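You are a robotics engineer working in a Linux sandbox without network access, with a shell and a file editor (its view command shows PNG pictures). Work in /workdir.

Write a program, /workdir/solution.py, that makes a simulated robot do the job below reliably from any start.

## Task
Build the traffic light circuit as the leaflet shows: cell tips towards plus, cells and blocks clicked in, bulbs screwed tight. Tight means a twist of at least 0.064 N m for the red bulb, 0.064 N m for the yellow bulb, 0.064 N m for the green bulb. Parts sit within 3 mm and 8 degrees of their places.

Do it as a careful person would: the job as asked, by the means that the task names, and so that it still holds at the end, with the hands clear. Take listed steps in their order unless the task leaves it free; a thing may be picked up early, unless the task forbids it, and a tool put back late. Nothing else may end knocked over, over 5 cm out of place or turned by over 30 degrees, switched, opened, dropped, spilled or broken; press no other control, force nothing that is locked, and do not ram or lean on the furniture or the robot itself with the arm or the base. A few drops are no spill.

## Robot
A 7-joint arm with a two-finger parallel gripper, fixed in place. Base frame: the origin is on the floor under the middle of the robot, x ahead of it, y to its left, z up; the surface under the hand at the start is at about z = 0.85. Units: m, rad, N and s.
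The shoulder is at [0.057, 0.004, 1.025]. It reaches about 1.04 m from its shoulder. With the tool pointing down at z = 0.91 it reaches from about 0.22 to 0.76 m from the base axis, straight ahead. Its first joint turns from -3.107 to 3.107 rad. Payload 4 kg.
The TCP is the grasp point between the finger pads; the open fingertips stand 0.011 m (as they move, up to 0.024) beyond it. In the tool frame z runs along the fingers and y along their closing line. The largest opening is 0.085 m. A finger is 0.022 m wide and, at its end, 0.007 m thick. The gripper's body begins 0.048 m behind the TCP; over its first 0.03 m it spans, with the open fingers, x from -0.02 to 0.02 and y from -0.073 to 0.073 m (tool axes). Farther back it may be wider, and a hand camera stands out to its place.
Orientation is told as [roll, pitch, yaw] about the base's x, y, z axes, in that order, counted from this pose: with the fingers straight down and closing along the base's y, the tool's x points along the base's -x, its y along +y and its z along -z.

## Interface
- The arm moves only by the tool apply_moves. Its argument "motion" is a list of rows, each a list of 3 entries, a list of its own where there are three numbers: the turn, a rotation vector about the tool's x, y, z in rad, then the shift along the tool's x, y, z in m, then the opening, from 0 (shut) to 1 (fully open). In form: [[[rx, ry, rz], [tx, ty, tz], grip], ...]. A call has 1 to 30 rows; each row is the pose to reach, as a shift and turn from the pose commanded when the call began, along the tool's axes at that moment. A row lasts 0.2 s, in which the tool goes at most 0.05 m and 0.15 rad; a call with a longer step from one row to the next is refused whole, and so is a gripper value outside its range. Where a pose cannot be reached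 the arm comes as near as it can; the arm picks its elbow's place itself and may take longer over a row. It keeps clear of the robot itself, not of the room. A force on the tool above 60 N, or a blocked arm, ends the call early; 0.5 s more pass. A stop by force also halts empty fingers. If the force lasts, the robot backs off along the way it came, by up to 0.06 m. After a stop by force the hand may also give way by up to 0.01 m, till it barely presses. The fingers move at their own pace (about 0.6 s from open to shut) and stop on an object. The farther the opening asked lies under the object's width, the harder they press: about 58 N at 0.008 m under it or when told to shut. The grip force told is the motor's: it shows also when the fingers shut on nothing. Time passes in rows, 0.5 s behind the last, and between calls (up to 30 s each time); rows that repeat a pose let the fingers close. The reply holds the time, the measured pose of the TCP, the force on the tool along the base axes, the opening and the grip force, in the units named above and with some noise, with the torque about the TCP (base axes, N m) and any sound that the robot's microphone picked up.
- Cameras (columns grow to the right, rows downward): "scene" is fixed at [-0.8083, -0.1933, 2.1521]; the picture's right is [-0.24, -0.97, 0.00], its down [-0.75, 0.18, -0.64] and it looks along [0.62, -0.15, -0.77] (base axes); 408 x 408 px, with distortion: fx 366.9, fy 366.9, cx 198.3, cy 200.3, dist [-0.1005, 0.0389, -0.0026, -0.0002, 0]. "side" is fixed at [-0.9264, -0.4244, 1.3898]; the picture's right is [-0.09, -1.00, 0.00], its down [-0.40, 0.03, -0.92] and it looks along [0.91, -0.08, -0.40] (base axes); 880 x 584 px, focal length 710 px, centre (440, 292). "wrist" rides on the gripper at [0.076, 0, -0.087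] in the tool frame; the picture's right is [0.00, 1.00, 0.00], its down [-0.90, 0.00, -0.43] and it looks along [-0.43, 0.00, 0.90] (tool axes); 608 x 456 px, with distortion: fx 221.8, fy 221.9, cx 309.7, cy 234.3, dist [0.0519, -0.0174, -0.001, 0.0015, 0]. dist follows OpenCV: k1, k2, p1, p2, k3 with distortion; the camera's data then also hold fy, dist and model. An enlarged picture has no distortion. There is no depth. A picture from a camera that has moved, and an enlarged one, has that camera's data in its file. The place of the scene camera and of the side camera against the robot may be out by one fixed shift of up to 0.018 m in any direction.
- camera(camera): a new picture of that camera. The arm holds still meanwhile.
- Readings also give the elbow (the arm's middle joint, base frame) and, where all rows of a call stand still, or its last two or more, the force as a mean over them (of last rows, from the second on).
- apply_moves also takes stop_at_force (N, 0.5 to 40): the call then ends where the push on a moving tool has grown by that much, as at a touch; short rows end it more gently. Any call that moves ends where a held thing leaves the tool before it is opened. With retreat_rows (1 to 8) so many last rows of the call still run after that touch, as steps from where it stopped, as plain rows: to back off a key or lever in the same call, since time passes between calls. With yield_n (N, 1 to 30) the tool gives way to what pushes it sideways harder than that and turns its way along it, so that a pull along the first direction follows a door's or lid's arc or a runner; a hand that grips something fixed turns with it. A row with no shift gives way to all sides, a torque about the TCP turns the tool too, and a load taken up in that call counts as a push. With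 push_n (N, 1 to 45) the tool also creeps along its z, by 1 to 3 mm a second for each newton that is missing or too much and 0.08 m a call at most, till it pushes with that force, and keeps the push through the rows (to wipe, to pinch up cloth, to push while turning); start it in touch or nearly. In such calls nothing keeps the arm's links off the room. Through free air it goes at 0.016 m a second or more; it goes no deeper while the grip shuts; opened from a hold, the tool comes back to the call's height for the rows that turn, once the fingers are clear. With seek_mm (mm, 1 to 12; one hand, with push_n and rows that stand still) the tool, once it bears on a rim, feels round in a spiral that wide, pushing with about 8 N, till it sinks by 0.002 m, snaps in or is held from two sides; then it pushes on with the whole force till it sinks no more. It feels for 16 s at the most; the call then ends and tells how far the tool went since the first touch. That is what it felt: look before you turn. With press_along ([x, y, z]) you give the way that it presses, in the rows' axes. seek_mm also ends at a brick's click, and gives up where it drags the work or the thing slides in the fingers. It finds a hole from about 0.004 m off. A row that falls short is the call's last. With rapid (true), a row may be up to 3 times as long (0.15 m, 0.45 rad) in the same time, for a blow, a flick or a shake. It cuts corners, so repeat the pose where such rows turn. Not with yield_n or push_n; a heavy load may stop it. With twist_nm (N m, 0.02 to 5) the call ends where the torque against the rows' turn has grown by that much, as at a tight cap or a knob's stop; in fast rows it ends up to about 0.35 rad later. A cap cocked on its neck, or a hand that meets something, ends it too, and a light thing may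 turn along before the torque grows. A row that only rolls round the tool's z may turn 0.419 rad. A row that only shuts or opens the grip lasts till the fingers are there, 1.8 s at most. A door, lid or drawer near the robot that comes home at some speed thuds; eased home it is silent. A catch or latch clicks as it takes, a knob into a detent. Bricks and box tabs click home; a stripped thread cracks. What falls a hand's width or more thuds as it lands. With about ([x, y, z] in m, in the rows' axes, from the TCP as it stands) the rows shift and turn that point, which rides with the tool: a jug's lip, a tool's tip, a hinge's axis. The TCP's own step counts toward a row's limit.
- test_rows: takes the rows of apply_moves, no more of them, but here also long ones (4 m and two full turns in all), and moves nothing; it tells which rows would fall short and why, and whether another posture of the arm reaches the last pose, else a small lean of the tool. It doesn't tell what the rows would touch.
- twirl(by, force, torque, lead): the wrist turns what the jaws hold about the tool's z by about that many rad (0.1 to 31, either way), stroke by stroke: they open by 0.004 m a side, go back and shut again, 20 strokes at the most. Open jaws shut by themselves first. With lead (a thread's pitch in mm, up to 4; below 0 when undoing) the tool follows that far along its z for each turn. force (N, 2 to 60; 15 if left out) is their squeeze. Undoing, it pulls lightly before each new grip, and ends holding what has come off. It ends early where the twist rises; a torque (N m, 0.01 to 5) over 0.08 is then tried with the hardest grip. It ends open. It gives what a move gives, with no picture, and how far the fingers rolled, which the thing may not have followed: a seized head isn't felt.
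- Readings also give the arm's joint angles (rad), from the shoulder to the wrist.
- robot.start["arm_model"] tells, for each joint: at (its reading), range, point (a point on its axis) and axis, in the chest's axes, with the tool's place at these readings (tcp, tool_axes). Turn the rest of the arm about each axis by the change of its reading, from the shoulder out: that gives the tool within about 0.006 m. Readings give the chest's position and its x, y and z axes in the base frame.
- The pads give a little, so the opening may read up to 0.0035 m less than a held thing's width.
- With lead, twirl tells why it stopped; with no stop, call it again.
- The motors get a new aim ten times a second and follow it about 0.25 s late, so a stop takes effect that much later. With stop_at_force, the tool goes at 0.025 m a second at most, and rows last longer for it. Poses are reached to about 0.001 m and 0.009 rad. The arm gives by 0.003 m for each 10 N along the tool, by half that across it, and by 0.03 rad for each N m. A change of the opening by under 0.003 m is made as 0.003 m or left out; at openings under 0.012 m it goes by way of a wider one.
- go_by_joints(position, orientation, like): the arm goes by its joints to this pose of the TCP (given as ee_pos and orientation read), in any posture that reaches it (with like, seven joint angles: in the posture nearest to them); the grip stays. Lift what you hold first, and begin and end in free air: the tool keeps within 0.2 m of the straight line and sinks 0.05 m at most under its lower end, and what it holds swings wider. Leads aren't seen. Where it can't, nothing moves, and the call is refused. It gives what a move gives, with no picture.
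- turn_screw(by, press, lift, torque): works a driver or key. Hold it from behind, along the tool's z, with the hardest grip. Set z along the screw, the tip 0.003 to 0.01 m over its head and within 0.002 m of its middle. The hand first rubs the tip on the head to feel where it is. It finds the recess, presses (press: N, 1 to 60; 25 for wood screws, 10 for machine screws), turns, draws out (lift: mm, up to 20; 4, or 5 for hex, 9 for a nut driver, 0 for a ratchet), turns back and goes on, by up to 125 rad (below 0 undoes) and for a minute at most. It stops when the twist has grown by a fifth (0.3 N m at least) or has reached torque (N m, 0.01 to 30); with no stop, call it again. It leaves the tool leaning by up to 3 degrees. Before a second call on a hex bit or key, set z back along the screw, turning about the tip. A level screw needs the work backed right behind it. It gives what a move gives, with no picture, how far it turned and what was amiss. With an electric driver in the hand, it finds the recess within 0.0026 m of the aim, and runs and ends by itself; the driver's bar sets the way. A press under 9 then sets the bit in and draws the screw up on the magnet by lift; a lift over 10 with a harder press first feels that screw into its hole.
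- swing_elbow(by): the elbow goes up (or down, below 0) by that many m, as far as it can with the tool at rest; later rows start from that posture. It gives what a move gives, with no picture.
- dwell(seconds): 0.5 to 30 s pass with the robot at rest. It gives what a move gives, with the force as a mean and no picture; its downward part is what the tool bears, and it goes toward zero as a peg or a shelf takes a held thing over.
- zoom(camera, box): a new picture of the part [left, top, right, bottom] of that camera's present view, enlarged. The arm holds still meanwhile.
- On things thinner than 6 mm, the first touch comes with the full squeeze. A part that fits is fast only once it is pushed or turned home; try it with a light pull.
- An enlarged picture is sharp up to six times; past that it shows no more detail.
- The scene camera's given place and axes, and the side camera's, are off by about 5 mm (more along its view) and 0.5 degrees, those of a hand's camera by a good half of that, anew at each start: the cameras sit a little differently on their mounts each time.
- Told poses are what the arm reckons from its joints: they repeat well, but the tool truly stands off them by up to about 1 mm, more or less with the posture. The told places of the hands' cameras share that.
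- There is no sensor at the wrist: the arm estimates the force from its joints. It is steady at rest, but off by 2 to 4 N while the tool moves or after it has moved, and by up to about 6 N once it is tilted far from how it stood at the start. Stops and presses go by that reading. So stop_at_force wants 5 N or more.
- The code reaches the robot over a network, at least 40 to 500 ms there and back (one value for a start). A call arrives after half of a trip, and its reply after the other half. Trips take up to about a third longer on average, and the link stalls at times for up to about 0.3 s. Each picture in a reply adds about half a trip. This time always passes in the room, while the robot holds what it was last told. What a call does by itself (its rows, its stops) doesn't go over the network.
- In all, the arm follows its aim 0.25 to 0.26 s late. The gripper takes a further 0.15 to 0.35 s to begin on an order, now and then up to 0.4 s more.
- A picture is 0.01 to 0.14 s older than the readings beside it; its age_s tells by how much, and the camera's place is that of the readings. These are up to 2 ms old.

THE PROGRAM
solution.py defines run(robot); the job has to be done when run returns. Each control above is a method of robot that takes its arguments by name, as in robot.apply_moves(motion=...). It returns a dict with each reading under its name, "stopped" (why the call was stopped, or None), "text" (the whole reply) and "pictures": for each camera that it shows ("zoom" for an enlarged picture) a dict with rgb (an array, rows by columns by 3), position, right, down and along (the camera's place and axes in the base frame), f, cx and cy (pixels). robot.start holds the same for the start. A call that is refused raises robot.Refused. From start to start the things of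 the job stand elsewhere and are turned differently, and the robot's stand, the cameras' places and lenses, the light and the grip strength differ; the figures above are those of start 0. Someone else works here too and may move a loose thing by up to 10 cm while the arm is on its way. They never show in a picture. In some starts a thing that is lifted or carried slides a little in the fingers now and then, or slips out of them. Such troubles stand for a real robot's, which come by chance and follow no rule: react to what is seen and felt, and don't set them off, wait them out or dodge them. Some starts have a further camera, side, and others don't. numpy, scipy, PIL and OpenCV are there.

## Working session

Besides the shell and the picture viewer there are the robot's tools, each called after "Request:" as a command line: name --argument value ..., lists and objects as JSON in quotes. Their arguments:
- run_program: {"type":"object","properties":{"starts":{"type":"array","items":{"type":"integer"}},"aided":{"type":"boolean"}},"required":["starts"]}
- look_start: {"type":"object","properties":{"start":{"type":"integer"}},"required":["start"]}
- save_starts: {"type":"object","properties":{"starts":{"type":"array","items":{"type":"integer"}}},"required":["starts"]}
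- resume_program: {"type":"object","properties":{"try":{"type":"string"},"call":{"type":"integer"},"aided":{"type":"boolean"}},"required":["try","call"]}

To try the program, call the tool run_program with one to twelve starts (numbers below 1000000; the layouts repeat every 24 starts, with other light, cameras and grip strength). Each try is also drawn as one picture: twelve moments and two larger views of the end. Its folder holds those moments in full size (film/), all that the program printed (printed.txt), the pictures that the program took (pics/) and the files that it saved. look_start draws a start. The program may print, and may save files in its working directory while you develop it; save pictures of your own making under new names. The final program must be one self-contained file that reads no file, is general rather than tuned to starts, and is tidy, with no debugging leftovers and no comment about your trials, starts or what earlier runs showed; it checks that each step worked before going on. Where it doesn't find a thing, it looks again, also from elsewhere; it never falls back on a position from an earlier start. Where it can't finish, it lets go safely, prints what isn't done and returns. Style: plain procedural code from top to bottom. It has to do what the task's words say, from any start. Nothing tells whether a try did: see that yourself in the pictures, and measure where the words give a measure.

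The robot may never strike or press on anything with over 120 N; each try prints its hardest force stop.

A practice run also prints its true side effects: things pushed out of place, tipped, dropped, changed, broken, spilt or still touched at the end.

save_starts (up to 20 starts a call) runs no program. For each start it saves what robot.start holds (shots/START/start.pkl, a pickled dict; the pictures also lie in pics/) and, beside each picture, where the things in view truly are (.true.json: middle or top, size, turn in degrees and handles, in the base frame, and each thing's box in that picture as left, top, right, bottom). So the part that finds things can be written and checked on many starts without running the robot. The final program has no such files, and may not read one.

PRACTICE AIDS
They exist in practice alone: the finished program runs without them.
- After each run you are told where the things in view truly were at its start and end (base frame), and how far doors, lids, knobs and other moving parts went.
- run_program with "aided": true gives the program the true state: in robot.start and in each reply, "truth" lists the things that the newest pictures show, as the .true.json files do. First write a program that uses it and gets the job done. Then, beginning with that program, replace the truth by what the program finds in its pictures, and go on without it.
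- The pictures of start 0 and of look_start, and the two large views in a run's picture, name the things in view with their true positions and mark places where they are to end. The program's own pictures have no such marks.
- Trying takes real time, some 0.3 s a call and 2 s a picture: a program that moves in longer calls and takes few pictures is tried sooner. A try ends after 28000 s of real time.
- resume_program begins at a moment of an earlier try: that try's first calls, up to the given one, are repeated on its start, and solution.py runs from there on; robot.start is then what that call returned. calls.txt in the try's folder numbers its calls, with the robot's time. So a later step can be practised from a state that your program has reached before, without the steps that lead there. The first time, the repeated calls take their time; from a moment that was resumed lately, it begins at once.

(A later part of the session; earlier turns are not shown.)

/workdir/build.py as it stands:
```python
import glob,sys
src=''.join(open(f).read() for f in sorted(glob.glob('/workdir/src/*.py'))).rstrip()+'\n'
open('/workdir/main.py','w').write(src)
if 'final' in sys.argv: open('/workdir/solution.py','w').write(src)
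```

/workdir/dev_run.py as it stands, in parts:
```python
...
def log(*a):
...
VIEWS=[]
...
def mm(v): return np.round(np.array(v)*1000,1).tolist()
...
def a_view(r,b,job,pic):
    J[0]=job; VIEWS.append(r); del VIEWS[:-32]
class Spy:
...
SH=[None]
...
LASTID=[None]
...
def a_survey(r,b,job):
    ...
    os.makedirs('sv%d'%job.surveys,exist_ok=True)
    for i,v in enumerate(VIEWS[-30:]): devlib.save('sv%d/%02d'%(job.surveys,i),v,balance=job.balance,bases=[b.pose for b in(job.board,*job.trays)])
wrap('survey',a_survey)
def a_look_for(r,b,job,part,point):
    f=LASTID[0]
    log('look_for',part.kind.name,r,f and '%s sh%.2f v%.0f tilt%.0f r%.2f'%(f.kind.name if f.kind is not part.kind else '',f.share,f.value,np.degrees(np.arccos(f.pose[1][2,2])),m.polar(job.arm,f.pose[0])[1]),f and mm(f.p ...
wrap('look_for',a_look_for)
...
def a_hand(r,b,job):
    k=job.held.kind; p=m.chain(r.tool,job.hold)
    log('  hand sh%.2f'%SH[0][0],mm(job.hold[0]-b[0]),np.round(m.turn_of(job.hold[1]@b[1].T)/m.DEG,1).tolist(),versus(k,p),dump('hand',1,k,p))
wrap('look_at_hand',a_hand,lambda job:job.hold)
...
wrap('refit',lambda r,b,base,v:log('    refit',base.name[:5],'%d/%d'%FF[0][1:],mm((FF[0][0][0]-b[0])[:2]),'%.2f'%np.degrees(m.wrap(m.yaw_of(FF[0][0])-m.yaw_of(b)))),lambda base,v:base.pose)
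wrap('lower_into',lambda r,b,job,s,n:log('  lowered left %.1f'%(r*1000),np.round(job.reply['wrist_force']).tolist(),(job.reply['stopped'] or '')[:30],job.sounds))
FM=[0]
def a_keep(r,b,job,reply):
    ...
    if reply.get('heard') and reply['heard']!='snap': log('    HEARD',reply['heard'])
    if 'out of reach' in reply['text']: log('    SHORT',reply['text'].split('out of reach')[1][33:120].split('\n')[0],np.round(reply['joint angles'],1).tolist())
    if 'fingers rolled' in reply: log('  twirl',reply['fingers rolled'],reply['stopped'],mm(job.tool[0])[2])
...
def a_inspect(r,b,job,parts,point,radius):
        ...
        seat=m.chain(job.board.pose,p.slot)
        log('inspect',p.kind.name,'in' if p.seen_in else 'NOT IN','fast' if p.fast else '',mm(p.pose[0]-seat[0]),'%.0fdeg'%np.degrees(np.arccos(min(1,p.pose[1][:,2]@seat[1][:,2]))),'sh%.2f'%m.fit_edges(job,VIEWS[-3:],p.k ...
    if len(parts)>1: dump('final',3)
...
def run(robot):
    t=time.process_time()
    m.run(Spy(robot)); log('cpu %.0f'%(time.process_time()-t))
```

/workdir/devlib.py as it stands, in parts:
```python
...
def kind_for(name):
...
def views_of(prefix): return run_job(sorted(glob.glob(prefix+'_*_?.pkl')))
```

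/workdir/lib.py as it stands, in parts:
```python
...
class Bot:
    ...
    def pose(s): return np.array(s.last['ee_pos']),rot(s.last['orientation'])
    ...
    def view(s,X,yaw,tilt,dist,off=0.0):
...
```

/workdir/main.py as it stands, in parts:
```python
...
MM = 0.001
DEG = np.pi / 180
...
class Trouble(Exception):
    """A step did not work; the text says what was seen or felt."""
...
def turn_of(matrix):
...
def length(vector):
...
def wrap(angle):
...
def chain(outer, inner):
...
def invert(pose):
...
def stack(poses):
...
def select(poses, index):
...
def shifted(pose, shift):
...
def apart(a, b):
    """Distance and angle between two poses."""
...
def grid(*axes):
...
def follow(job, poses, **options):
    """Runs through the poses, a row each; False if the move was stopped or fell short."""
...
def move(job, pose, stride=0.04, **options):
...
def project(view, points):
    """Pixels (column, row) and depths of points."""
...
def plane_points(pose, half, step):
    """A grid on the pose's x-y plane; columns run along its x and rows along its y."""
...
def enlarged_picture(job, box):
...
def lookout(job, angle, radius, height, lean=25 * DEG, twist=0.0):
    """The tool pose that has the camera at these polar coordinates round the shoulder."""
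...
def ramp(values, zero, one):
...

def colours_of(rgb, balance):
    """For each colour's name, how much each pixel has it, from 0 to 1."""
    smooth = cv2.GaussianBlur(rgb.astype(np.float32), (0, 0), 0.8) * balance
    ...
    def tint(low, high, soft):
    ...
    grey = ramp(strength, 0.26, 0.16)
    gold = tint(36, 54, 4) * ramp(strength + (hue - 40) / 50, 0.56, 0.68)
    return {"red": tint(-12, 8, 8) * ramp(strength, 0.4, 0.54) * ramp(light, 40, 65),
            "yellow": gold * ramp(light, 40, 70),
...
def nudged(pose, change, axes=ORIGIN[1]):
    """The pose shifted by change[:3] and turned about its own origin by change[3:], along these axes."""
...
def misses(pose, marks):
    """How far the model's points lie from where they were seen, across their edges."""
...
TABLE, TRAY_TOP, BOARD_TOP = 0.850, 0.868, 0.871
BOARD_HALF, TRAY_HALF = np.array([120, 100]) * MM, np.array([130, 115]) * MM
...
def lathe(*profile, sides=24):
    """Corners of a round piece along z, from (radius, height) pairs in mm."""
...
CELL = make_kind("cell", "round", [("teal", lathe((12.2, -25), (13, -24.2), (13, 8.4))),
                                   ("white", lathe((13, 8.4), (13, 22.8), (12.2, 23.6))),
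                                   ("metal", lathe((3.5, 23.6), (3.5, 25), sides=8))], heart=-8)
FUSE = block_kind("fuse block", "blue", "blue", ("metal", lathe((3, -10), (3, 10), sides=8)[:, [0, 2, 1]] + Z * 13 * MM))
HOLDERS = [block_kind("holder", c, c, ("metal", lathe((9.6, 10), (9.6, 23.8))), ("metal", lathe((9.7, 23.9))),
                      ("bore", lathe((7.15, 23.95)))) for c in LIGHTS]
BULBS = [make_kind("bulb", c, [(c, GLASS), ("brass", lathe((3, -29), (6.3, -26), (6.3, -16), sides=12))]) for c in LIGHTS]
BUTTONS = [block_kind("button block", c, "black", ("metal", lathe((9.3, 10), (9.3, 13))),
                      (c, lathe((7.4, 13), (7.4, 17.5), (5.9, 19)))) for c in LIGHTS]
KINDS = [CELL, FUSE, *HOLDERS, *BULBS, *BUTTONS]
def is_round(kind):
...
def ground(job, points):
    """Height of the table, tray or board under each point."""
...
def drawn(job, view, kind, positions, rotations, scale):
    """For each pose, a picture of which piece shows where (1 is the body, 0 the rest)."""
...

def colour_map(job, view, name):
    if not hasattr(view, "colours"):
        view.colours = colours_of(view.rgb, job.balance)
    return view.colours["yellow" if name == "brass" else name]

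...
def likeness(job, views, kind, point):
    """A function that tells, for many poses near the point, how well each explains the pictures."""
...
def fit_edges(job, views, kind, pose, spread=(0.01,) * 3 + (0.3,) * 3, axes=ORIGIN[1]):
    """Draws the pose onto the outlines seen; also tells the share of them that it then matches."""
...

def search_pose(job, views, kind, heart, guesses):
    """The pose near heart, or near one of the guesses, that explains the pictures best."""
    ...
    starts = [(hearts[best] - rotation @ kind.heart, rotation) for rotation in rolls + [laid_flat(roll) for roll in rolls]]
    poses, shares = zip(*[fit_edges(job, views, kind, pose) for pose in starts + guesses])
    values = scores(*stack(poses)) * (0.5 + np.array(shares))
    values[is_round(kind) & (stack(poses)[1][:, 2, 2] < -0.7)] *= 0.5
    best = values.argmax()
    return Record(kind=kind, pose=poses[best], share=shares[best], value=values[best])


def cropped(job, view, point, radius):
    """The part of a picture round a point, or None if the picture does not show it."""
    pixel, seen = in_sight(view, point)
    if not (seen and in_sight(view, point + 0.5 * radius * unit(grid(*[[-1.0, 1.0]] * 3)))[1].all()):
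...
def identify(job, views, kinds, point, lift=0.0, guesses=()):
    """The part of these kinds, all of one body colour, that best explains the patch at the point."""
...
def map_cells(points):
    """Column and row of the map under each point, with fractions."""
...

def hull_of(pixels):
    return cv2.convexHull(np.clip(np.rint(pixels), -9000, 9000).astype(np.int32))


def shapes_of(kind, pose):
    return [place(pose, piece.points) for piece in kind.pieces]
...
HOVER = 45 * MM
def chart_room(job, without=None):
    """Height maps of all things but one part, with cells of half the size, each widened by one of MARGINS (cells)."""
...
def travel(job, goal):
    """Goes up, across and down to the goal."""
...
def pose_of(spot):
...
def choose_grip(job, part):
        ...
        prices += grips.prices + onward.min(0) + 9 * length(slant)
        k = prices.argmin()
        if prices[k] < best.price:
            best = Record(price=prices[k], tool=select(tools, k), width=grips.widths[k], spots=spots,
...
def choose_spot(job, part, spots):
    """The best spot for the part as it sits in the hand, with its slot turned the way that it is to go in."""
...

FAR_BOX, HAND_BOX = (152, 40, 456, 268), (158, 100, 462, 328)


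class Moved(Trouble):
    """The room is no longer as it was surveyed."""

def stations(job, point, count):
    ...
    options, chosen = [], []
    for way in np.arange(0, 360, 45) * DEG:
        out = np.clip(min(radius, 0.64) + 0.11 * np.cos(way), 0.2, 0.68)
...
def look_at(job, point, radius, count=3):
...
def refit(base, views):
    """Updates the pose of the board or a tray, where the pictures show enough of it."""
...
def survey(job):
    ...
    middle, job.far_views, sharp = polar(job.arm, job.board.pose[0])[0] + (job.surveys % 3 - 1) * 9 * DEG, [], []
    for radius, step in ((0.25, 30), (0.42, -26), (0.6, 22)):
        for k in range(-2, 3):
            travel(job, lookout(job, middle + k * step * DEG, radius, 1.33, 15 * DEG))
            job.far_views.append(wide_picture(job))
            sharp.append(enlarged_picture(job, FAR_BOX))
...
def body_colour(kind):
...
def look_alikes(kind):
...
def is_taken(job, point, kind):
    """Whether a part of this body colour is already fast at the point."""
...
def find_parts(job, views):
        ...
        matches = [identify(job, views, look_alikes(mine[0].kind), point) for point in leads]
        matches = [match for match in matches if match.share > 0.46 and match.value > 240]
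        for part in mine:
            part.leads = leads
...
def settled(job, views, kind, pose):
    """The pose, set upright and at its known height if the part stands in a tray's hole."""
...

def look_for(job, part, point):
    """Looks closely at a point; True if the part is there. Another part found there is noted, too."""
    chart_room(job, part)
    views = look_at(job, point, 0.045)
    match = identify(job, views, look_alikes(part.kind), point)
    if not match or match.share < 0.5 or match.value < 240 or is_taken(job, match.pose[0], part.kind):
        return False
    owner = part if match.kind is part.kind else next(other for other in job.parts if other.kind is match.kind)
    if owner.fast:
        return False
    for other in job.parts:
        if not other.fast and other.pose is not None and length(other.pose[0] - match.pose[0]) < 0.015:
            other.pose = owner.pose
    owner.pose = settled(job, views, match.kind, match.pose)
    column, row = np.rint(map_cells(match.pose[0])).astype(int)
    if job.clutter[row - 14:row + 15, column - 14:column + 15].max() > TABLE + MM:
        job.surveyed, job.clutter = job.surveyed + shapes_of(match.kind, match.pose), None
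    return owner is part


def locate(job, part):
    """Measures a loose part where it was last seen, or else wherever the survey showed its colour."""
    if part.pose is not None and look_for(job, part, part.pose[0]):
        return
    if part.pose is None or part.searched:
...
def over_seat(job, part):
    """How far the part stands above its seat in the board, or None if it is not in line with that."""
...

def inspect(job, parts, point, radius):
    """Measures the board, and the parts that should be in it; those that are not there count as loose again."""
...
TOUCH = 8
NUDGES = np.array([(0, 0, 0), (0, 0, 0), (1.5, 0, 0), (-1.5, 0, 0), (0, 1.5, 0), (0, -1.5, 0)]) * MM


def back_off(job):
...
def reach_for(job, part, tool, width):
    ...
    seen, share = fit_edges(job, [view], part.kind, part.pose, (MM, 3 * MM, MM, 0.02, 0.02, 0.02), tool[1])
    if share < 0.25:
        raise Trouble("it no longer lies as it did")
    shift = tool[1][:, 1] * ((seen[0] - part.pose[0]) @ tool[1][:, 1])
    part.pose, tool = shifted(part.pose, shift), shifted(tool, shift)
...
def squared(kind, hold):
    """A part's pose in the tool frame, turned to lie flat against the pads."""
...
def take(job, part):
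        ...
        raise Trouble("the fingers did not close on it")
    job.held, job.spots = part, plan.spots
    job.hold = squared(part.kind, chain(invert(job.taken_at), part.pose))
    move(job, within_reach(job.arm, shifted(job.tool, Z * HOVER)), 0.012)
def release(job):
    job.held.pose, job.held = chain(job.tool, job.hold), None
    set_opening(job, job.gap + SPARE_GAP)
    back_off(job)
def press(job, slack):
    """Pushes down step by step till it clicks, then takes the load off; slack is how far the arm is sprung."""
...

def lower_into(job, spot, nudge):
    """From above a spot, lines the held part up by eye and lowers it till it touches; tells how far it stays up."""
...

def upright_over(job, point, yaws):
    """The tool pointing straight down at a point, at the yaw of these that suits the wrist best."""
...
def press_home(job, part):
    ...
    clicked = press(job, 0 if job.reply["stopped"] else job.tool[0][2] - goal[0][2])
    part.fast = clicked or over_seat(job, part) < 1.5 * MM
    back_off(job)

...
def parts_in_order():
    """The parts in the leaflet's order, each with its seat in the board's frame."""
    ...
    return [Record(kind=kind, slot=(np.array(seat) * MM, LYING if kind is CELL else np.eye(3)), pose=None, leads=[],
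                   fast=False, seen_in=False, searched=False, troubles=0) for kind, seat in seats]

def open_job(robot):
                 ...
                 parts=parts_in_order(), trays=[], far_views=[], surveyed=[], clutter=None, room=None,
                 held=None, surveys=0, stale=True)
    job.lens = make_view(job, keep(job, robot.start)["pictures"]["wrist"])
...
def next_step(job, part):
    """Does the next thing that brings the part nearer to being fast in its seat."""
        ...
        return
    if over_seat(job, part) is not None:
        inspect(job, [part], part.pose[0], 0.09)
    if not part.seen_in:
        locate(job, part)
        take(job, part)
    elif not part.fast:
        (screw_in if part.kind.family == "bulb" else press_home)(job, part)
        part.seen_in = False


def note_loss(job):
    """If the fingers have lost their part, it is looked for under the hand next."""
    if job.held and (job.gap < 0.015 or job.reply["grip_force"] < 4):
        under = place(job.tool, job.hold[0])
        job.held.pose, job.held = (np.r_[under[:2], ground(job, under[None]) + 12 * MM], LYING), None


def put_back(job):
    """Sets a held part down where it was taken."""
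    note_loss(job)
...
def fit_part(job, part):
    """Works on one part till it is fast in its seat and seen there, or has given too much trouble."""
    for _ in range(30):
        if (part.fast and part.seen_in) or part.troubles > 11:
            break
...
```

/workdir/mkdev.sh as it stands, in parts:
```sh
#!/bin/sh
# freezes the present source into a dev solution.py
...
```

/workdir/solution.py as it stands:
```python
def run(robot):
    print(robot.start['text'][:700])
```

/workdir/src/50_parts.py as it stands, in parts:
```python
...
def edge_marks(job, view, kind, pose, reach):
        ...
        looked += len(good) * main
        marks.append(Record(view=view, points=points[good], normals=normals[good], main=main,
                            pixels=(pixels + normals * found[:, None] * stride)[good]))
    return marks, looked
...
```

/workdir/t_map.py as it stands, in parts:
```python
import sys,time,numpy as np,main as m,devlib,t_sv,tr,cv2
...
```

View /workdir/pics/m.png

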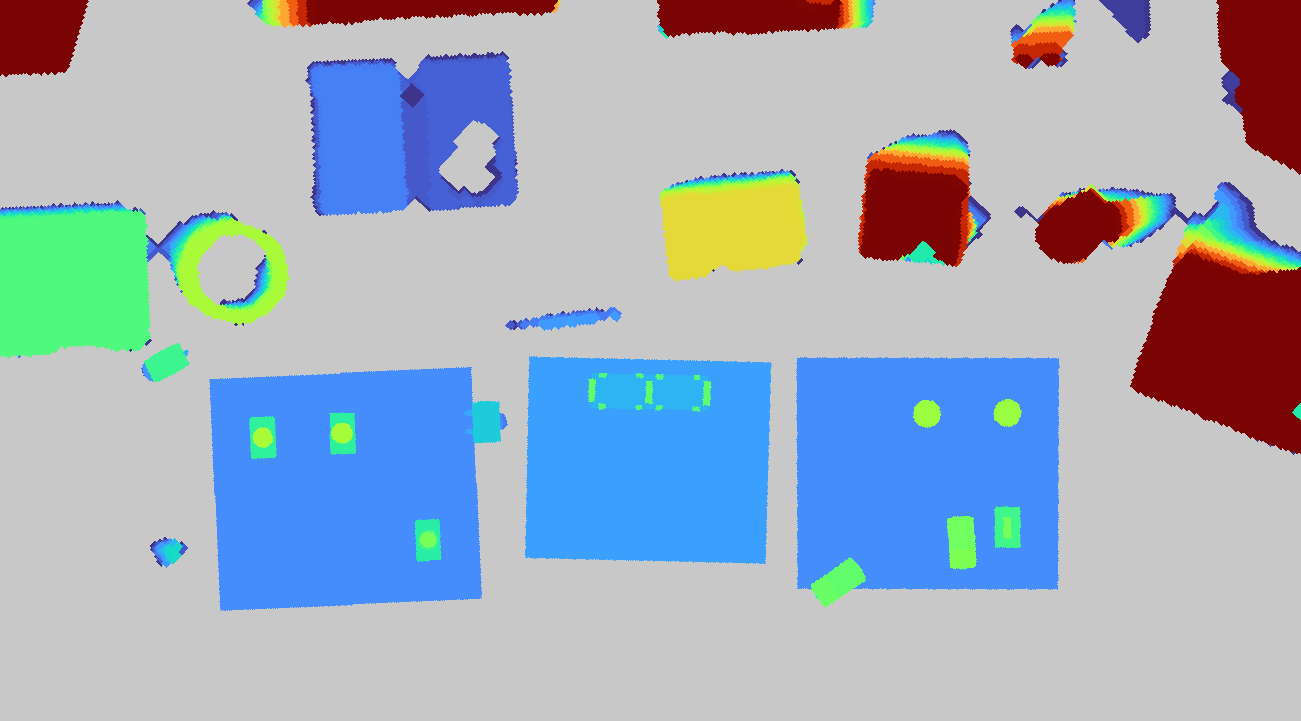

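```bash
cd /workdir; python3 - <<'E'
p='src/35_colours.py'; s=open(p).read()
s=s.replace('''def colours_of(rgb, balance):
    """For each colour's name, how much each pixel has it, from 0 to 1."""''','''def colours_of(rgb, balance, on_board):
    """For each colour's name, how much each pixel has it, from 0 to 1; glossy parts look paler on the white board."""''')
s=s.replace('''    gold = tint(36, 54, 4) * ramp(strength + (hue - 40) / 50, 0.56, 0.68)
    return {"red": tint(-12, 8, 8) * ramp(strength, 0.4, 0.54) * ramp(light, 40, 65),''','''    vivid = strength * (1 + 0.55 * on_board)
    gold = tint(36, 54, 4) * ramp(vivid + (hue - 40) / 50, 0.56, 0.68)
    return {"red": tint(-12, 8, 8) * ramp(vivid, 0.4, 0.54) * ramp(light, 40, 65),''')
open(p,'w').write(s)
p='src/50_parts.py'; s=open(p).read()
s=s.replace('''        view.colours = colours_of(view.rgb, job.balance)
''','''        on_board = np.zeros(view.rgb.shape[:2], np.float32)
        pixels, depths = project(view, plane_points(job.board.pose, BOARD_HALF, 0.01).reshape(-1, 3))
        if depths.min() > 0.03:
            cv2.fillConvexPoly(on_board, hull_of(pixels), 1)
        view.colours = colours_of(view.rgb, job.balance, on_board)
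''')
s=s.replace('''def colour_map(job''','''def hull_of(pixels):
    return cv2.convexHull(np.clip(np.rint(pixels), -9000, 9000).astype(np.int32))


def colour_map(job''')
open(p,'w').write(s)
p='src/60_room.py'; s=open(p).read()
s=s.replace('''def hull_of(pixels):
    return cv2.convexHull(np.clip(np.rint(pixels), -9000, 9000).astype(np.int32))


''','')
open(p,'w').write(s)
E
python3 build.py; cat > t1.py <<'E'
import numpy as np,main as m,devlib
from main import *
np.set_printoptions(precision=1,suppress=True)
P=m.parts_in_order()
for d,i in (('d006',0),('d012',1),('d018',2),('d024',3),('d048',4),('d049',4),('d048',5),('d024',4),('d048',7)):
    job,vs=devlib.views_of('runs/018_start0/'+d); part=P[i]
    seat=m.chain(job.board.pose,part.slot)
    r=m.identify(job,vs,[part.kind],seat[0],guesses=[seat])
    o='%s %s free %s sh%.2f v%.0f |'%(d,part.kind.name,(r.pose[0]-seat[0])*1000,r.share,r.value)
    for rise in (0,4,8):
        p,sh=m.fit_edges(job,vs,part.kind,m.shifted(seat,Z*rise*MM),(.3*MM,.3*MM,4*MM,.01,.01,.01))
        cover=np.mean([m.colour_map(job,v,m.body_colour(part.kind))[m.drawn(job,v,part.kind,*m.stack([p]),1.)[0]==1].mean() for v in vs])
        o+=' z%.1f sh%.2f c%.2f'%((p[0]-seat[0])[2]*1000,sh,cover)
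    print(o)
print('hand')
for ds,k in ((('d003','d004','d005'),CELL),(('d015','d016','d017'),FUSE),(('d021','d022','d023'),HOLDERS[0]),(('d041','d042','d043','d047'),HOLDERS[1])):
  _,v0=devlib.views_of('runs/018_start0/d%03d'%(int(ds[0][1:])-2)); p0=v0[0].fit
  for d in ds:
    job,(v,)=devlib.views_of('runs/018_start0/'+d)
    if d==ds[0]:
        h0=m.chain(m.invert(m.shifted(v.tool,-Z*.045)),p0); h0=m.squared(k,h0); h0=(h0[0]*[1,0,1],h0[1])
    o=d
    for sp in ((3*MM,MM,3*MM,.005,.1,.005),(.3*MM,.3*MM,.3*MM,.002,.005,.002)):
        p,sh=m.fit_edges(job,[v],k,m.chain(v.tool,h0),sp,v.tool[1]); h=m.chain(m.invert(v.tool),p)
        o+=' %s %s sh%.2f |'%((h[0]-h0[0])*1000,m.turn_of(h[1]@h0[1].T)/DEG,sh)
    print(o)
E
python3 t1.py
```

```text
d006 round cell free [0.7 0.5 0.6] sh0.81 v1136 | z0.4 sh0.73 c0.92 z0.4 sh0.73 c0.92 z0.4 sh0.74 c0.92
d012 round cell free [-0.6 -0.8 -0.4] sh0.70 v1026 | z-0.5 sh0.67 c0.92 z0.2 sh0.65 c0.92 z0.5 sh0.66 c0.91
d018 blue fuse block free [ 0.3 -0.1  0.3] sh0.71 v601 | z0.3 sh0.69 c0.87 z0.3 sh0.68 c0.87 z0.3 sh0.67 c0.87
d024 red holder free [ 0.4 -0.7  0.4] sh0.72 v537 | z0.4 sh0.73 c0.93 z0.4 sh0.72 c0.93 z0.5 sh0.70 c0.93
d048 yellow holder free [ 0.  -0.  -1.2] sh0.72 v542 | z-1.2 sh0.72 c0.93 z-1.2 sh0.73 c0.93 z11.9 sh0.26 c0.78
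d049 yellow holder free [ 0.3  0.  -0.6] sh0.80 v593 | z-0.6 sh0.80 c0.95 z-0.6 sh0.80 c0.95 z-0.5 sh0.77 c0.95
d048 green holder free [-11.3  26.5 -13.4] sh0.09 v-256 | z-2.8 sh0.20 c0.05 z2.3 sh0.12 c0.04 z9.1 sh0.13 c0.04
d024 yellow holder free [-17.5  11.  -16.8] sh0.11 v-259 | z-9.5 sh0.24 c0.12 z5.3 sh0.08 c0.06 z9.7 sh0.13 c0.07
d048 yellow bulb free [  5.4  -5.6 -43.5] sh0.32 v179 | z3.7 sh0.18 c0.22 z4.1 sh0.16 c0.22 z6.1 sh0.07 c0.21
hand
d003 [-0.9  0.3  1. ] [-0.   2.5 -0.2] sh0.94 | [-0.7  0.2  0.8] [ 0.   0.6 -0. ] sh0.93 |
d004 [-0.8  0.3  1. ] [-0.   2.7 -0.3] sh0.82 | [-0.5  0.3  0.5] [ 0.   0.1 -0.1] sh0.78 |
d005 [-0.7  0.3  1. ] [-0.   2.  -0.1] sh0.88 | [-0.6  0.3  0.9] [-0.   0.5 -0. ] sh0.87 |
d015 [-1.3  0.4  2.7] [ 0.1  1.4 -0.2] sh0.92 | [-0.3  0.4  0.9] [ 0.   0.4 -0. ] sh0.75 |
d016 [-0.8  0.4  1.6] [ 0.1  2.2 -0.3] sh0.85 | [-0.4  0.3  1.1] [ 0.   0.5 -0. ] sh0.76 |
d017 [-0.5  0.4  1. ] [ 0.   3.1 -0.1] sh0.83 | [-0.3  0.4  1. ] [ 0.   0.5 -0. ] sh0.85 |
d021 [-0.7  0.4 -2. ] [ 0.4 -0.6 -0.3] sh0.82 | [-1.   0.4 -1.3] [ 0.1  0.1 -0.1] sh0.82 |
d022 [-0.7  0.4 -1.9] [ 0.4 -0.4 -0.2] sh0.82 | [-1.   0.4 -1.4] [ 0.1  0.1 -0.1] sh0.84 |
d023 [-0.8  0.5 -1.9] [ 0.3 -0.4 -0.3] sh0.81 | [-1.   0.4 -1.3] [ 0.1  0.1 -0.1] sh0.82 |
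d041 [0.7 0.2 0. ] [-0.1 -0.9 -0.1] sh0.76 | [0.6 0.2 0.3] [-0.  -0.5 -0. ] sh0.74 |
d042 [0.5 0.1 0.4] [ 0.1 -0.5 -0.1] sh0.73 | [0.5 0.1 0.5] [ 0.  -0.4 -0. ] sh0.74 |
d043 [0.7 0.  0.2] [ 0.3 -0.4 -0.2] sh0.71 | [0.6 0.  0.4] [ 0.1 -0.3 -0. ] sh0.73 |
d047 [0.6 0.  0.3] [ 0.3 -0.5 -0.2] sh0.73 | [0.6 0.  0.4] [ 0.1 -0.3 -0.1] sh0.74 |
```

```bash
cd /workdir; python3 - <<'E'
def sub(p,pairs):
    s=open(p).read()
    for a,b in pairs:
        if isinstance(a,tuple):
            i=s.index(a[0]); j=s.index(a[1],i) if a[1] else len(s); s=s[:i]+b+s[j:]
        else:
            assert a in s,(p,a); s=s.replace(a,b)
    open(p,'w').write(s)
open('edit.py','w').write('''def sub(p,pairs):
    s=open(p).read()
    for a,b in pairs:
        if isinstance(a,tuple):
            i=s.index(a[0]); j=s.index(a[1],i) if a[1] else len(s); s=s[:i]+b+s[j:]
        else:
            assert a in s,(p,a); s=s.replace(a,b)
    open(p,'w').write(s)
''')
sub('src/50_parts.py',[('''("metal", lathe((9.3, 10), (9.3, 13))),
                      (c,''','''("metal", lathe((9.3, 10), (9.3, 12.9))), ("metal", lathe((9.3, 12.95))),
                      (c,'''),
('''    values = scores(*stack(poses)) * (0.5 + np.array(shares))
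    values[is_round(kind) & (stack(poses)[1][:, 2, 2] < -0.7)] *= 0.5
    best = values.argmax()
    return Record(kind=kind, pose=poses[best], share=shares[best], value=values[best])
''','''    return best_fit(kind, fits, scores, [0.5 if is_round(kind) and pose[1][2, 2] < -0.7 else 1 for pose, _ in fits])
'''),
('''    poses, shares = zip(*[fit_edges(job, views, kind, pose) for pose in starts + guesses])
''','''    fits = [fit_edges(job, views, kind, pose) for pose in starts + guesses]
'''),
('''def search_pose(''','''def best_fit(kind, fits, scores, favour):
    """Of the fits, the one that matches best in colour and outline, given how much each is favoured."""
    poses, shares = zip(*fits)
    values = scores(*stack(poses)) * (0.5 + np.array(shares)) * favour
    best = values.argmax()
    return Record(kind=kind, pose=poses[best], share=shares[best], value=values[best])


def search_pose(''')])
sub('src/80_look.py',[
("for way in np.arange(0, 360, 45) * DEG:","for way in (np.arange(0, 360, 45) + 17 * job.troubles) * DEG:"),
('''    for radius, step in ((0.25, 30), (0.42, -26), (0.6, 22)):
        for k in range(-2, 3):
            travel(job, lookout(job, middle + k * step * DEG, radius, 1.33, 15 * DEG))
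''','''    for radius, lean, sweep, count in ((0.29, 8, 62, 5), (0.42, 15, -69, 7), (0.6, 15, 57, 7)):
        for angle in np.linspace(-sweep, sweep, count):
            travel(job, lookout(job, middle + angle * DEG, radius, 1.33, lean * DEG))
'''),
('''        matches = [match for match in matches if match.share > 0.46 and match.value > 240]
''','''        matches = [match for match in matches if match.value > 200
                   and match.share > (0.3 if ground(job, match.pose[0][None]) > TABLE else 0.46)]
'''),
(('def look_for','def locate'),'''def look_for(job, part, point):
    """Looks closely at a point; True if the part is there. Another part found there is noted, too."""
    chart_room(job, part)
    views = look_at(job, point, 0.045)
    for lift in (0, 25 * MM):
        match = identify(job, views, look_alikes(part.kind), point, lift, [part.pose] * (part.pose is not None))
        if match.share > max(0.52 - 0.02 * job.troubles, 0.42) and match.value > 220:
            break
    else:
        return False
    owner = part if match.kind is part.kind else next(other for other in job.parts if other.kind is match.kind)
    if owner.fast or is_taken(job, match.pose[0], part.kind):
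        return False
    for other in job.parts:
        if not other.fast and other.pose is not None and length(other.pose[0] - match.pose[0]) < 0.015:
            other.pose = owner.pose
    owner.pose = settled(job, views, match.kind, match.pose)
    column, row = np.rint(map_cells(match.pose[0])).astype(int)
    if job.clutter[row - 4:row + 5, column - 4:column + 5].max() > TABLE + MM:
        job.surveyed, job.clutter = job.surveyed + shapes_of(match.kind, match.pose), None
    return owner is part


'''),
(('def inspect',None),'''def coloured_share(job, view, kind, pose):
    """How much of the body's colour the picture shows where the body would be at this pose."""
    body = drawn(job, view, kind, *stack([pose]), 1.0)[0] == 1
    return colour_map(job, view, body_colour(kind))[body].sum() / (body.sum() + 1)


def inspect(job, parts, point, radius):
    """Measures the board and parts that should be in it; one that is gone or stands proud no longer counts as fast."""
    chart_room(job)
    views = look_at(job, point, radius)
    refit(job.board, views)
    for part in parts:
        seat, bulb = chain(job.board.pose, part.slot), part.kind.family == "bulb"
        fits = [fit_edges(job, views, part.kind, shifted(seat, Z * rise * MM), IN_LINE) for rise in (0, 4, 8)]
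        pose, share = max(fits, key=lambda fit: fit[1])
        part.pose = pose if share > 0.45 and not bulb else seat
        there = np.median([coloured_share(job, view, part.kind, part.pose) for view in views]) > 0.55
        part.seen_in = there and (part.fast or bulb or share > 0.45)
        part.fast = part.fast and there and (part.pose[0][2] < seat[0][2] + 2 * MM or part.presses > 1)


def look_at_hand(job):
    """Measures how the held part sits in the fingers; returns the picture."""
    if job.gap < 0.015 or job.reply["grip_force"] < 4:
        raise Trouble("it has slipped out of the fingers")
    kind, view = job.held.kind, enlarged_picture(job, HAND_BOX)
    guess, axes = chain(view.tool, job.hold), view.tool[1]
    scores = likeness(job, [view], kind, guess[0])
    slides = grid(np.arange(-12, 13, 3) * MM, [0], np.arange(-6, 19, 3) * MM, [0], np.arange(-45, 46, 9) * DEG, [0])
    slid = stack([nudged(guess, slide, axes) for slide in slides])
    starts = [guess] + [select(slid, k) for k in np.argsort(-scores(*slid))[:3]]
    fits = [fit_edges(job, [view], kind, guess, UNMOVED, axes)]
    fits += [fit_edges(job, [view], kind, start, SLID, axes) for start in starts]
    match = best_fit(kind, fits, scores, [1.18, 1.03, 1, 1, 1])
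    if match.share < 0.3:
        raise Trouble("the camera does not show how it sits in the fingers")
    job.hold = chain(invert(view.tool), match.pose)
    return view


'''),
('''FAR_BOX, HAND_BOX = (152, 40, 456, 268), (158, 100, 462, 328)
''','''FAR_BOX, HAND_BOX = (152, 40, 456, 268), (158, 100, 462, 328)
IN_LINE = 0.3 * MM, 0.3 * MM, 4 * MM, 0.01, 0.01, 0.01
UNMOVED = 0.3 * MM, 0.3 * MM, 0.3 * MM, 0.002, 0.005, 0.002
SLID = 3 * MM, MM, 3 * MM, 0.005, 0.1, 0.005
''')])
sub('src/70_plan.py',[('''        k = prices.argmin()
''','''        for position, rotation in part.failed_grips:
            prices += 3 * ((length(tools[0] - position) < 12 * MM) & ((tools[1] * rotation).sum((1, 2)) > 2.9))
        k = prices.argmin()
''')])
sub('src/90_work.py',[
('''NUDGES = np.array([(0, 0, 0), (0, 0, 0), (1.5, 0, 0), (-1.5, 0, 0), (0, 1.5, 0), (0, -1.5, 0)]) * MM
''',''),
('''    if share < 0.25:
        raise Trouble("it no longer lies as it did")
''','''    if share < max(0.6 - 0.07 * job.troubles, 0.3):
        raise Trouble("it no longer lies as it did")
    part.failed_grips.append(tool)
'''),
('''    job.held, job.spots = part, plan.spots
''','''    job.held, job.spots, part.failed_grips, part.presses = part, plan.spots, [], 0
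'''),
(('def lower_into','def upright_over'),'''def line_up(job, spot):
    """Brings the held part over a spot and measures both in one picture; gives the tool's pose for the spot."""
    travel(job, shifted(chain(pose_of(spot), invert(job.hold)), Z * HOVER))
    for rise in (0.55 * HOVER, 0.45 * HOVER):
        before = job.hold
        view = look_at_hand(job)
        if max(np.array(apart(before, job.hold)) / (4 * MM, 7 * DEG)) > 1:
            raise Trouble("it has slid in the fingers")
        refit(spot.base, [view])
        goal = chain(pose_of(spot), invert(job.hold))
        move(job, shifted(goal, Z * rise), 0.012)
    job.sounds = ""
    return goal


def put(job, part):
    """Puts the held part into the board or, if it is not held the right way for that, onto a tray."""
    look_at_hand(job)
    chart_room(job, part)
    spot = choose_spot(job, part, job.spots)
    thread = 3 * MM * (spot.use == "fit" and part.kind.family == "bulb")
    goal = shifted(line_up(job, spot), Z * thread)
    far_enough = goal[0][2] + (14 if part.kind is CELL and spot.use == "fit" else 7.5) * MM
    move(job, goal, 3 * MM, stop_at_force=TOUCH)
    if job.tool[0][2] > far_enough and spot.use != "lay":
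        follow(job, [job.tool] * 2, push_n=11, seek_mm=4, press_along=(-Z @ job.tool[1]).tolist())
    if job.tool[0][2] > far_enough:
        back_off(job)
        spot.choice.value += 5 * (spot.use != "fit")
        raise Trouble(f"it does not go into the {spot.base.name}")
    if spot.use == "fit" and not thread:
        part.fast = press(job, 0 if job.reply["stopped"] else job.tool[0][2] - goal[0][2])
    release(job)


'''),
('''    job.held.pose, job.held = chain(job.tool, job.hold), None
''','''    job.held.pose, job.held.seen_in, job.held = chain(job.tool, job.hold), False, None
'''),
('''    part.fast = clicked or over_seat(job, part) < 1.5 * MM
''','''    part.fast = clicked or over_seat(job, part) < 2 * MM
'''),
("fast=False, seen_in=False, searched=False, troubles=0)","fast=False, seen_in=False, searched=False, presses=0, failed_grips=[])"),
("held=None, surveys=0, stale=True)","held=None, surveys=0, stale=True, troubles=0)"),
(('    if over_seat(job, part) is not None:\n        inspect','def note_loss'),'''    if over_seat(job, part) is not None:
        inspect(job, [part], part.pose[0], 0.09)
    if part.seen_in and part.fast:
        return
    bulb = part.kind.family == "bulb"
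    if part.seen_in and (bulb or part.presses < 2):
        part.presses, part.seen_in = part.presses + 1, False
        (screw_in if bulb else press_home)(job, part)
        if not part.fast:
            raise Trouble("it did not come tight" if bulb else "it did not click in")
        return
    locate(job, part)
    rise = over_seat(job, part)
    part.fast = part.seen_in = not bulb and rise is not None and rise < 2 * MM
    if not part.fast:
        take(job, part)


'''),
(('    for _ in range(30):\n        if (part.fast','def run'),'''    job.troubles = 0
    for _ in range(30):
        if (part.fast and part.seen_in) or job.troubles > 9:
            break
        try:
            next_step(job, part)
        except (Trouble, job.robot.Refused) as trouble:
            print(f"{part.kind.name}: {trouble}")
            job.troubles += 1
            job.stale = job.stale or isinstance(trouble, Moved)
            note_loss(job)
            if job.troubles % 4 == 0:
                put_back(job)
    put_back(job)


''')])
sub('dev_run.py',[
("wrap('lower_into',lambda r,b,job,s,n:log('  lowered left %.1f'%(r*1000),np.round(job.reply['wrist_force']).tolist(),(job.reply['stopped'] or '')[:30],job.sounds))",
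"""G=[None]
wrap('line_up',lambda r,b,job,s:G.__setitem__(0,r))
def a_follow(r,b,job,poses,**o):
    if 'seek_mm' in o: log('  SOUGHT left %.1f'%((job.tool[0][2]-G[0][0][2])*1000),mm(job.tool[0]-b[0]),(job.reply['stopped'] or '')[:60],job.sounds)
    elif 'stop_at_force' in o and (not r or G[0] is not None and abs(poses[-1][0]-G[0][0]).max()<.004): log('  touch left %.1f'%((job.tool[0][2]-poses[-1][0][2])*1000),np.round(job.reply['wrist_force']).tolist(),'STOP' if not r else '',job.sounds)
    elif job.reply['stopped']: log('  STOPPED',job.reply['stopped'][:90],np.round(job.reply['wrist_force']).tolist(),mm(job.tool[0]))
wrap('follow',a_follow,lambda job,*a,**k:job.tool)
BF=[None]
wrap('best_fit',lambda r,b,k,fits,*a:BF.__setitem__(0,(r,[f[0] is r.pose for f in fits].index(True))))"""),
("log('  hand sh%.2f'%SH[0][0],","log('  hand #%d sh%.2f'%(BF[0][1],BF[0][0].share),"),
("    f=LASTID[0]\n","    f=LASTID[0]; f=f if f.share else None\n"),
("if 'out of reach' in reply['text']:","if 'out of reach' in reply['text'] and 'short by' in reply['text']:"),
("'sh%.2f'%m.fit_edges(job,VIEWS[-3:],p.kind,p.pose)[1]","'sh%.2f c%.2f'%(m.fit_edges(job,VIEWS[-3:],p.kind,p.pose,m.IN_LINE)[1],np.median([m.coloured_share(job,v,p.kind,p.pose) for v in VIEWS[-3:]]))"),
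("del VIEWS[:-32]","del VIEWS[:-40]"),("VIEWS[-30:]","VIEWS[-38:]"),
("    t=time.process_time()\n","    t=time.process_time(); w=time.time()\n"),("log('cpu %.0f'%(time.process_time()-t))","log('cpu %.0f wall %.0f'%(time.process_time()-t,time.time()-w))")])
E
./mkdev.sh; cat > t_hand.py <<'E'
import sys,glob,numpy as np,main as m,devlib,time
from main import *
np.set_printoptions(precision=1,suppress=True)
rng=np.random.default_rng(0)
for d in sys.argv[2:]:
    job,(v,)=devlib.views_of('runs/'+sys.argv[1]+'/'+d); k=devlib.kind_for(v.kind) if v.kind!='blue fuse block' else FUSE
    job.held=Record(kind=k); job.gap=.024; job.reply={'grip_force':50}; m.enlarged_picture=lambda *a:v
    job.hold=v.hold; m.look_at_hand(job); job.hold=m.chain(m.invert(v.tool),m.fit_edges(job,[v],k,m.chain(v.tool,job.hold),SLID,v.tool[1])[0]); h0=job.hold; E=[]; t=time.time()
    for i in range(14):
        sl=rng.uniform(-1,1,3)*[6*MM,8*MM,20*DEG]*(.4 if i<6 else 1)-[0,3*MM*(i>5),0]
        job.hold=m.nudged(h0,np.array([sl[0],0,sl[1],0,sl[2],0]))
        m.look_at_hand(job); a=m.apart(h0,job.hold); E.append('%.0f/%.0f'%(a[0]*1000,a[1]/DEG))
    print(d,k.name,' '.join(E),'%.2fs'%((time.time()-t)/14))
E
python3 t_hand.py 018_start0 d003 d005 d015 d017 d021 d023 d029 d034 d036 d043
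```

```text
d003 round cell 0/0 0/0 0/0 0/0 0/0 1/0 0/0 0/0 0/0 0/0 0/0 0/0 0/0 0/0 0.19s
d005 round cell 0/1 1/2 0/0 0/0 0/0 0/0 2/15 0/0 0/0 0/0 2/0 0/0 0/0 0/0 0.21s
d015 blue fuse block 1/3 3/4 0/0 0/0 0/0 0/4 0/0 0/0 1/4 0/0 0/0 0/1 0/0 0/0 0.18s
d017 blue fuse block 0/1 1/1 0/3 1/2 1/1 2/6 4/18 0/0 0/0 1/1 0/0 2/5 0/0 0/0 0.17s
d021 red holder 1/1 0/0 1/2 1/4 1/2 0/0 3/2 0/0 0/1 0/0 0/0 0/0 3/9 0/0 0.22s
d023 red holder 0/0 2/1 0/0 0/0 0/0 0/0 0/0 1/3 0/0 0/0 5/12 2/3 1/1 0/0 0.23s
d029 yellow holder 0/0 1/1 2/5 2/4 0/0 3/8 1/1 4/8 0/0 1/2 2/4 1/2 0/0 0/0 0.28s
d034 yellow holder 1/6 1/5 0/0 1/5 2/7 1/2 1/4 1/4 0/1 0/0 1/4 0/0 0/0 1/4 0.24s
d036 yellow holder 0/0 3/3 0/1 0/0 3/6 1/3 1/5 0/0 1/6 0/0 1/5 1/5 0/0 1/5 0.24s
d043 yellow holder 0/0 5/16 1/1 2/2 1/2 0/0 5/19 3/9 0/0 5/20 0/0 5/19 5/23 0/0 0.22s
```

```bash
cd /workdir; cat > t1.py <<'E'
import sys,glob,numpy as np,main as m,devlib,time
from main import *
np.set_printoptions(precision=1,suppress=True)
rng=np.random.default_rng(0)
bf=m.best_fit
for d in ('d043','d017','d036','d029'):
    job,(v,)=devlib.views_of('runs/018_start0/'+d); k=devlib.kind_for(v.kind) if v.kind!='blue fuse block' else FUSE
    job.held=Record(kind=k); job.gap=.024; job.reply={'grip_force':50}; m.enlarged_picture=lambda *a:v
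    job.hold=v.hold; m.look_at_hand(job); p0,s0=m.fit_edges(job,[v],k,m.chain(v.tool,job.hold),SLID,v.tool[1]); h0=m.chain(m.invert(v.tool),p0); n=0
    def spy(kind,fits,scores,fav):
        global L
        L='true %.0f sh%.2f: '%(scores(*stack([p0]))[0],s0)+' | '.join('%.0f/%.0f %.0f sh%.2f'%(apart(p,p0)[0]*1000,apart(p,p0)[1]/DEG,scores(*stack([p]))[0],s) for p,s in fits); return bf(kind,fits,scores,fav)
    m.best_fit=spy
    for i in range(14):
        sl=rng.uniform(-1,1,3)*[6*MM,8*MM,20*DEG]*(.4 if i<6 else 1)-[0,3*MM*(i>5),0]
        job.hold=m.nudged(h0,np.array([sl[0],0,sl[1],0,sl[2],0]))
        m.look_at_hand(job); a=m.apart(h0,job.hold)
        if a[1]>4*DEG and n<3: print(d,L); n+=1
    m.best_fit=bf
E
python3 t1.py
```

```text
d043 true 341 sh0.71: 2/7 342 sh0.42 | 0/0 341 sh0.71 | 3/11 362 sh0.59 | 7/35 376 sh0.56 | 5/22 382 sh0.68
d043 true 384 sh0.71: 3/6 395 sh0.72 | 0/0 384 sh0.71 | 2/4 393 sh0.72 | 4/23 413 sh0.64 | 5/18 410 sh0.66
d043 true 381 sh0.71: 2/8 319 sh0.35 | 0/1 382 sh0.65 | 5/27 413 sh0.61 | 4/24 414 sh0.63 | 3/8 393 sh0.69
d017 true 628 sh0.88: 2/4 593 sh0.74 | 0/1 627 sh0.83 | 0/1 627 sh0.83 | 0/0 628 sh0.88 | 0/1 627 sh0.83
d017 true 627 sh0.88: 3/7 607 sh0.93 | 0/1 628 sh0.83 | 0/1 628 sh0.83 | 0/0 626 sh0.87 | 0/1 628 sh0.83
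d036 true 383 sh0.79: 3/8 392 sh0.84 | 3/10 372 sh0.77 | 0/0 382 sh0.84 | 7/25 390 sh0.54 | 1/5 396 sh0.85
d036 true 385 sh0.79: 5/9 192 sh0.23 | 1/20 245 sh0.33 | 1/5 393 sh0.88 | 0/1 385 sh0.85 | 7/25 387 sh0.56
d036 true 341 sh0.79: 3/17 196 sh0.23 | 2/20 204 sh0.32 | 1/5 355 sh0.85 | 3/12 364 sh0.64 | 1/5 355 sh0.86
d029 true 354 sh0.72: 5/13 272 sh0.23 | 4/8 365 sh0.75 | 1/2 350 sh0.63 | 4/8 366 sh0.61 | 1/2 349 sh0.60
d029 true 337 sh0.72: 10/14 156 sh0.22 | 1/3 333 sh0.49 | 4/8 341 sh0.64 | 1/1 334 sh0.65 | 1/2 337 sh0.62
d029 true 433 sh0.72: 5/11 426 sh0.57 | 4/8 439 sh0.63 | 0/0 433 sh0.73 | 1/4 431 sh0.73 | 4/8 439 sh0.65
```

```bash
cd /workdir; python3 - <<'E'
from edit import sub
sub('src/50_parts.py',[("main=main,\n","main=main, strengths=strength[good],\n")])
sub('src/80_look.py',[(('def look_at_hand',None),'''def crossways_match(job, view, kind, pose):
    """How much of the outline that runs across the picture lies on sharp edges; a slide in the fingers moves those."""
    marks, _ = edge_marks(job, view, kind, pose, 0.8 * MM)
    return sum(np.exp(-(misses(pose, [mark]) / (0.35 * MM)) ** 2) @ (ramp(mark.strengths, 0, 0.15) * mark.normals[:, 1] ** 2)
               for mark in marks)


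def look_at_hand(job):
    """Measures how the held part sits in the fingers; returns the picture."""
    if job.gap < 0.015 or job.reply["grip_force"] < 4:
        raise Trouble("it has slipped out of the fingers")
    kind, view = job.held.kind, enlarged_picture(job, HAND_BOX)
    guess, axes = chain(view.tool, job.hold), view.tool[1]
    scores = likeness(job, [view], kind, guess[0])
    starts = [guess]
    for pitch in np.array([0, -9, 9, -20, 20, -35, 35]) * DEG:
        slides = grid(np.arange(-12, 13, 2) * MM, [0], np.arange(-6, 19, 2) * MM, [0], [pitch], [0])
        slid = stack([nudged(guess, slide, axes) for slide in slides])
        starts.append(select(slid, scores(*slid).argmax()))
    fits = [fit_edges(job, [view], kind, guess, UNMOVED, axes)]
    fits += [fit_edges(job, [view], kind, start, SLID, axes) for start in starts]
    values = [crossways_match(job, view, kind, pose) * (1 - 0.3 * apart(pose, guess)[1]) for pose, _ in fits]
    values[0] *= 1.15
    pose, share = fits[np.argmax(values * np.maximum(scores(*stack([pose for pose, _ in fits])), 0))]
    if share < 0.3:
        raise Trouble("the camera does not show how it sits in the fingers")
    job.hold = chain(invert(view.tool), pose)
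    return view


''')])
E
python3 build.py; python3 t_hand.py 018_start0 d003 d005 d015 d017 d021 d023 d029 d034 d036 d043
```

```text
d003 round cell 0/0 0/0 0/0 0/0 0/0 0/0 0/0 0/0 0/0 0/0 0/0 0/0 0/0 0/0 0.38s
d005 round cell 0/1 0/0 0/0 0/0 0/0 0/0 0/0 0/0 0/0 0/0 0/0 0/0 0/0 0/0 0.36s
d015 blue fuse block 0/0 3/4 3/8 0/0 0/0 3/10 3/9 0/0 0/0 3/9 0/0 3/10 0/0 0/0 0.40s
d017 blue fuse block 1/1 1/2 0/3 1/1 1/1 2/6 4/18 1/2 1/1 1/2 1/2 1/1 1/1 1/2 0.22s
d021 red holder 0/0 0/0 0/0 0/0 0/0 0/0 0/0 0/0 0/0 0/0 0/0 0/0 0/0 0/0 0.33s
d023 red holder 0/0 0/0 0/0 0/0 0/0 0/0 0/0 0/0 0/0 0/0 0/0 0/0 0/0 0/0 0.30s
d029 yellow holder 0/0 1/1 0/0 0/0 0/0 0/0 0/0 0/0 1/0 0/0 0/0 1/1 0/0 1/0 0.32s
d034 yellow holder 0/0 1/5 0/0 1/5 0/0 0/0 0/0 0/0 0/0 0/0 0/0 0/0 0/0 0/0 0.32s
d036 yellow holder 2/8 2/11 1/5 1/5 1/5 1/5 7/11 1/5 1/5 4/17 6/11 0/0 1/5 1/6 0.30s
d043 yellow holder 0/0 0/0 0/0 0/0 0/0 0/0 0/0 0/0 0/0 0/0 0/0 0/0 0/0 0/0 0.32s
```

```bash
cd /workdir; python3 - <<'E'
from edit import sub
sub('dev_run.py',[("""BF=[None]
wrap('best_fit',lambda r,b,k,fits,*a:BF.__setitem__(0,(r,[f[0] is r.pose for f in fits].index(True))))""",""),
("log('  hand #%d sh%.2f'%(BF[0][1],BF[0][0].share),","log('  hand sh%.2f'%m.fit_edges(job,[r],k,p,m.UNMOVED)[1],")])
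sub('src/50_parts.py',[(('def best_fit','def search_pose'),''),
(('    fits = [fit_edges(job, views, kind, pose) for pose in starts','\n\ndef cropped'),'''    poses, shares = zip(*[fit_edges(job, views, kind, pose) for pose in starts + guesses])
    values = scores(*stack(poses)) * (0.5 + np.array(shares))
    values[is_round(kind) & (stack(poses)[1][:, 2, 2] < -0.7)] *= 0.5
    best = values.argmax()
    return Record(kind=kind, pose=poses[best], share=shares[best], value=values[best])
''')])
E
./mkdev.sh; python3 -m pyflakes main.py 2>/dev/null
```

```text
(no output)
```

Request:
run_program --starts '[0]' --aided true

```text
start 0: the program ran to its end; ended at 3208 s after 2182 calls; force stops 0; side effects: none; picture: runs/021_start0/film.png
truly, at the start (base frame, m): circuit board middle [0.306, -0.324, 0.871], turned -139.0 degrees; round cell middle [0.084, -0.362, 0.881], turned 77.0 degrees; round cell middle [0.019, -0.475, 0.881], turned 138.0 degrees; fuse block middle [-0.005, -0.517, 0.875], turned -138.0 degrees; red bulb holder middle [0.548, -0.138, 0.879], turned -135.0 degrees; yellow bulb holder middle [0.725, -0.072, 0.871], turned 161.0 degrees; green bulb holder middle [0.605, -0.081, 0.879], turned -135.0 degrees; red bulb middle [0.132, -0.548, 0.877], turned -138.0 degrees; yellow bulb middle [0.191, -0.494, 0.877], turned -138.0 degrees; green bulb middle [0.073, -0.602, 0.877], turned -138.0 degrees; red button block middle [0.414, -0.117, 0.876], turned -135.0 degrees; yellow button block middle [0.451, -0.243, 0.865], turned -135.0 degrees; green button block middle [0.588, 0.062, 0.862], turned -158.0 degrees; plug block board middle [0.509, -0.099, 0.859], turned -135.0 degrees; parcel tape roll middle [0.735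, -0.184, 0.874], turned 45.0 degrees; board marker middle [0.463, -0.364, 0.859], turned 49.0 degrees
truly, at the end (base frame, m): circuit board middle [0.306, -0.324, 0.871], turned -139.0 degrees; round cell middle [0.372, -0.356, 0.887], turned -139.0 degrees; round cell middle [0.328, -0.394, 0.887], turned -139.0 degrees; fuse block middle [0.233, -0.384, 0.878], turned -139.0 degrees; red bulb holder middle [0.369, -0.267, 0.882], turned -139.0 degrees; yellow bulb holder middle [0.324, -0.306, 0.882], turned -139.0 degrees; green bulb holder middle [0.278, -0.345, 0.883], turned 41.0 degrees; red bulb middle [0.427, -0.378, 0.862], turned -92.0 degrees; yellow bulb middle [0.324, -0.306, 0.915], turned -87.0 degrees; green bulb middle [0.278, -0.345, 0.916], turned 58.0 degrees; red button block middle [0.332, -0.224, 0.88], turned -139.0 degrees; yellow button block middle [0.287, -0.264, 0.88], turned -139.0 degrees; green button block middle [0.546, -0.139, 0.876], turned 44.0 degrees; bulb board middle [0.09, -0.503, 0.862], turned -138.0 degrees
oom for the hand to take it
red bulb: there is no room for the hand to take it
green button block: the circuit board is not where it was
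green button block: the circuit board is not where it was
green button block: the circuit board is not where it was
green button block: the circuit board is not where it was
green button block: the circuit board is not where it was
green button block: the circuit board is not where it was
green button block: the circuit board is not where it was
green button block: the circuit board is not where it was
green button block: the arm did not get there: out of reach
green button block: the circuit board is not where it was
Not done: red bulb, green button block
```

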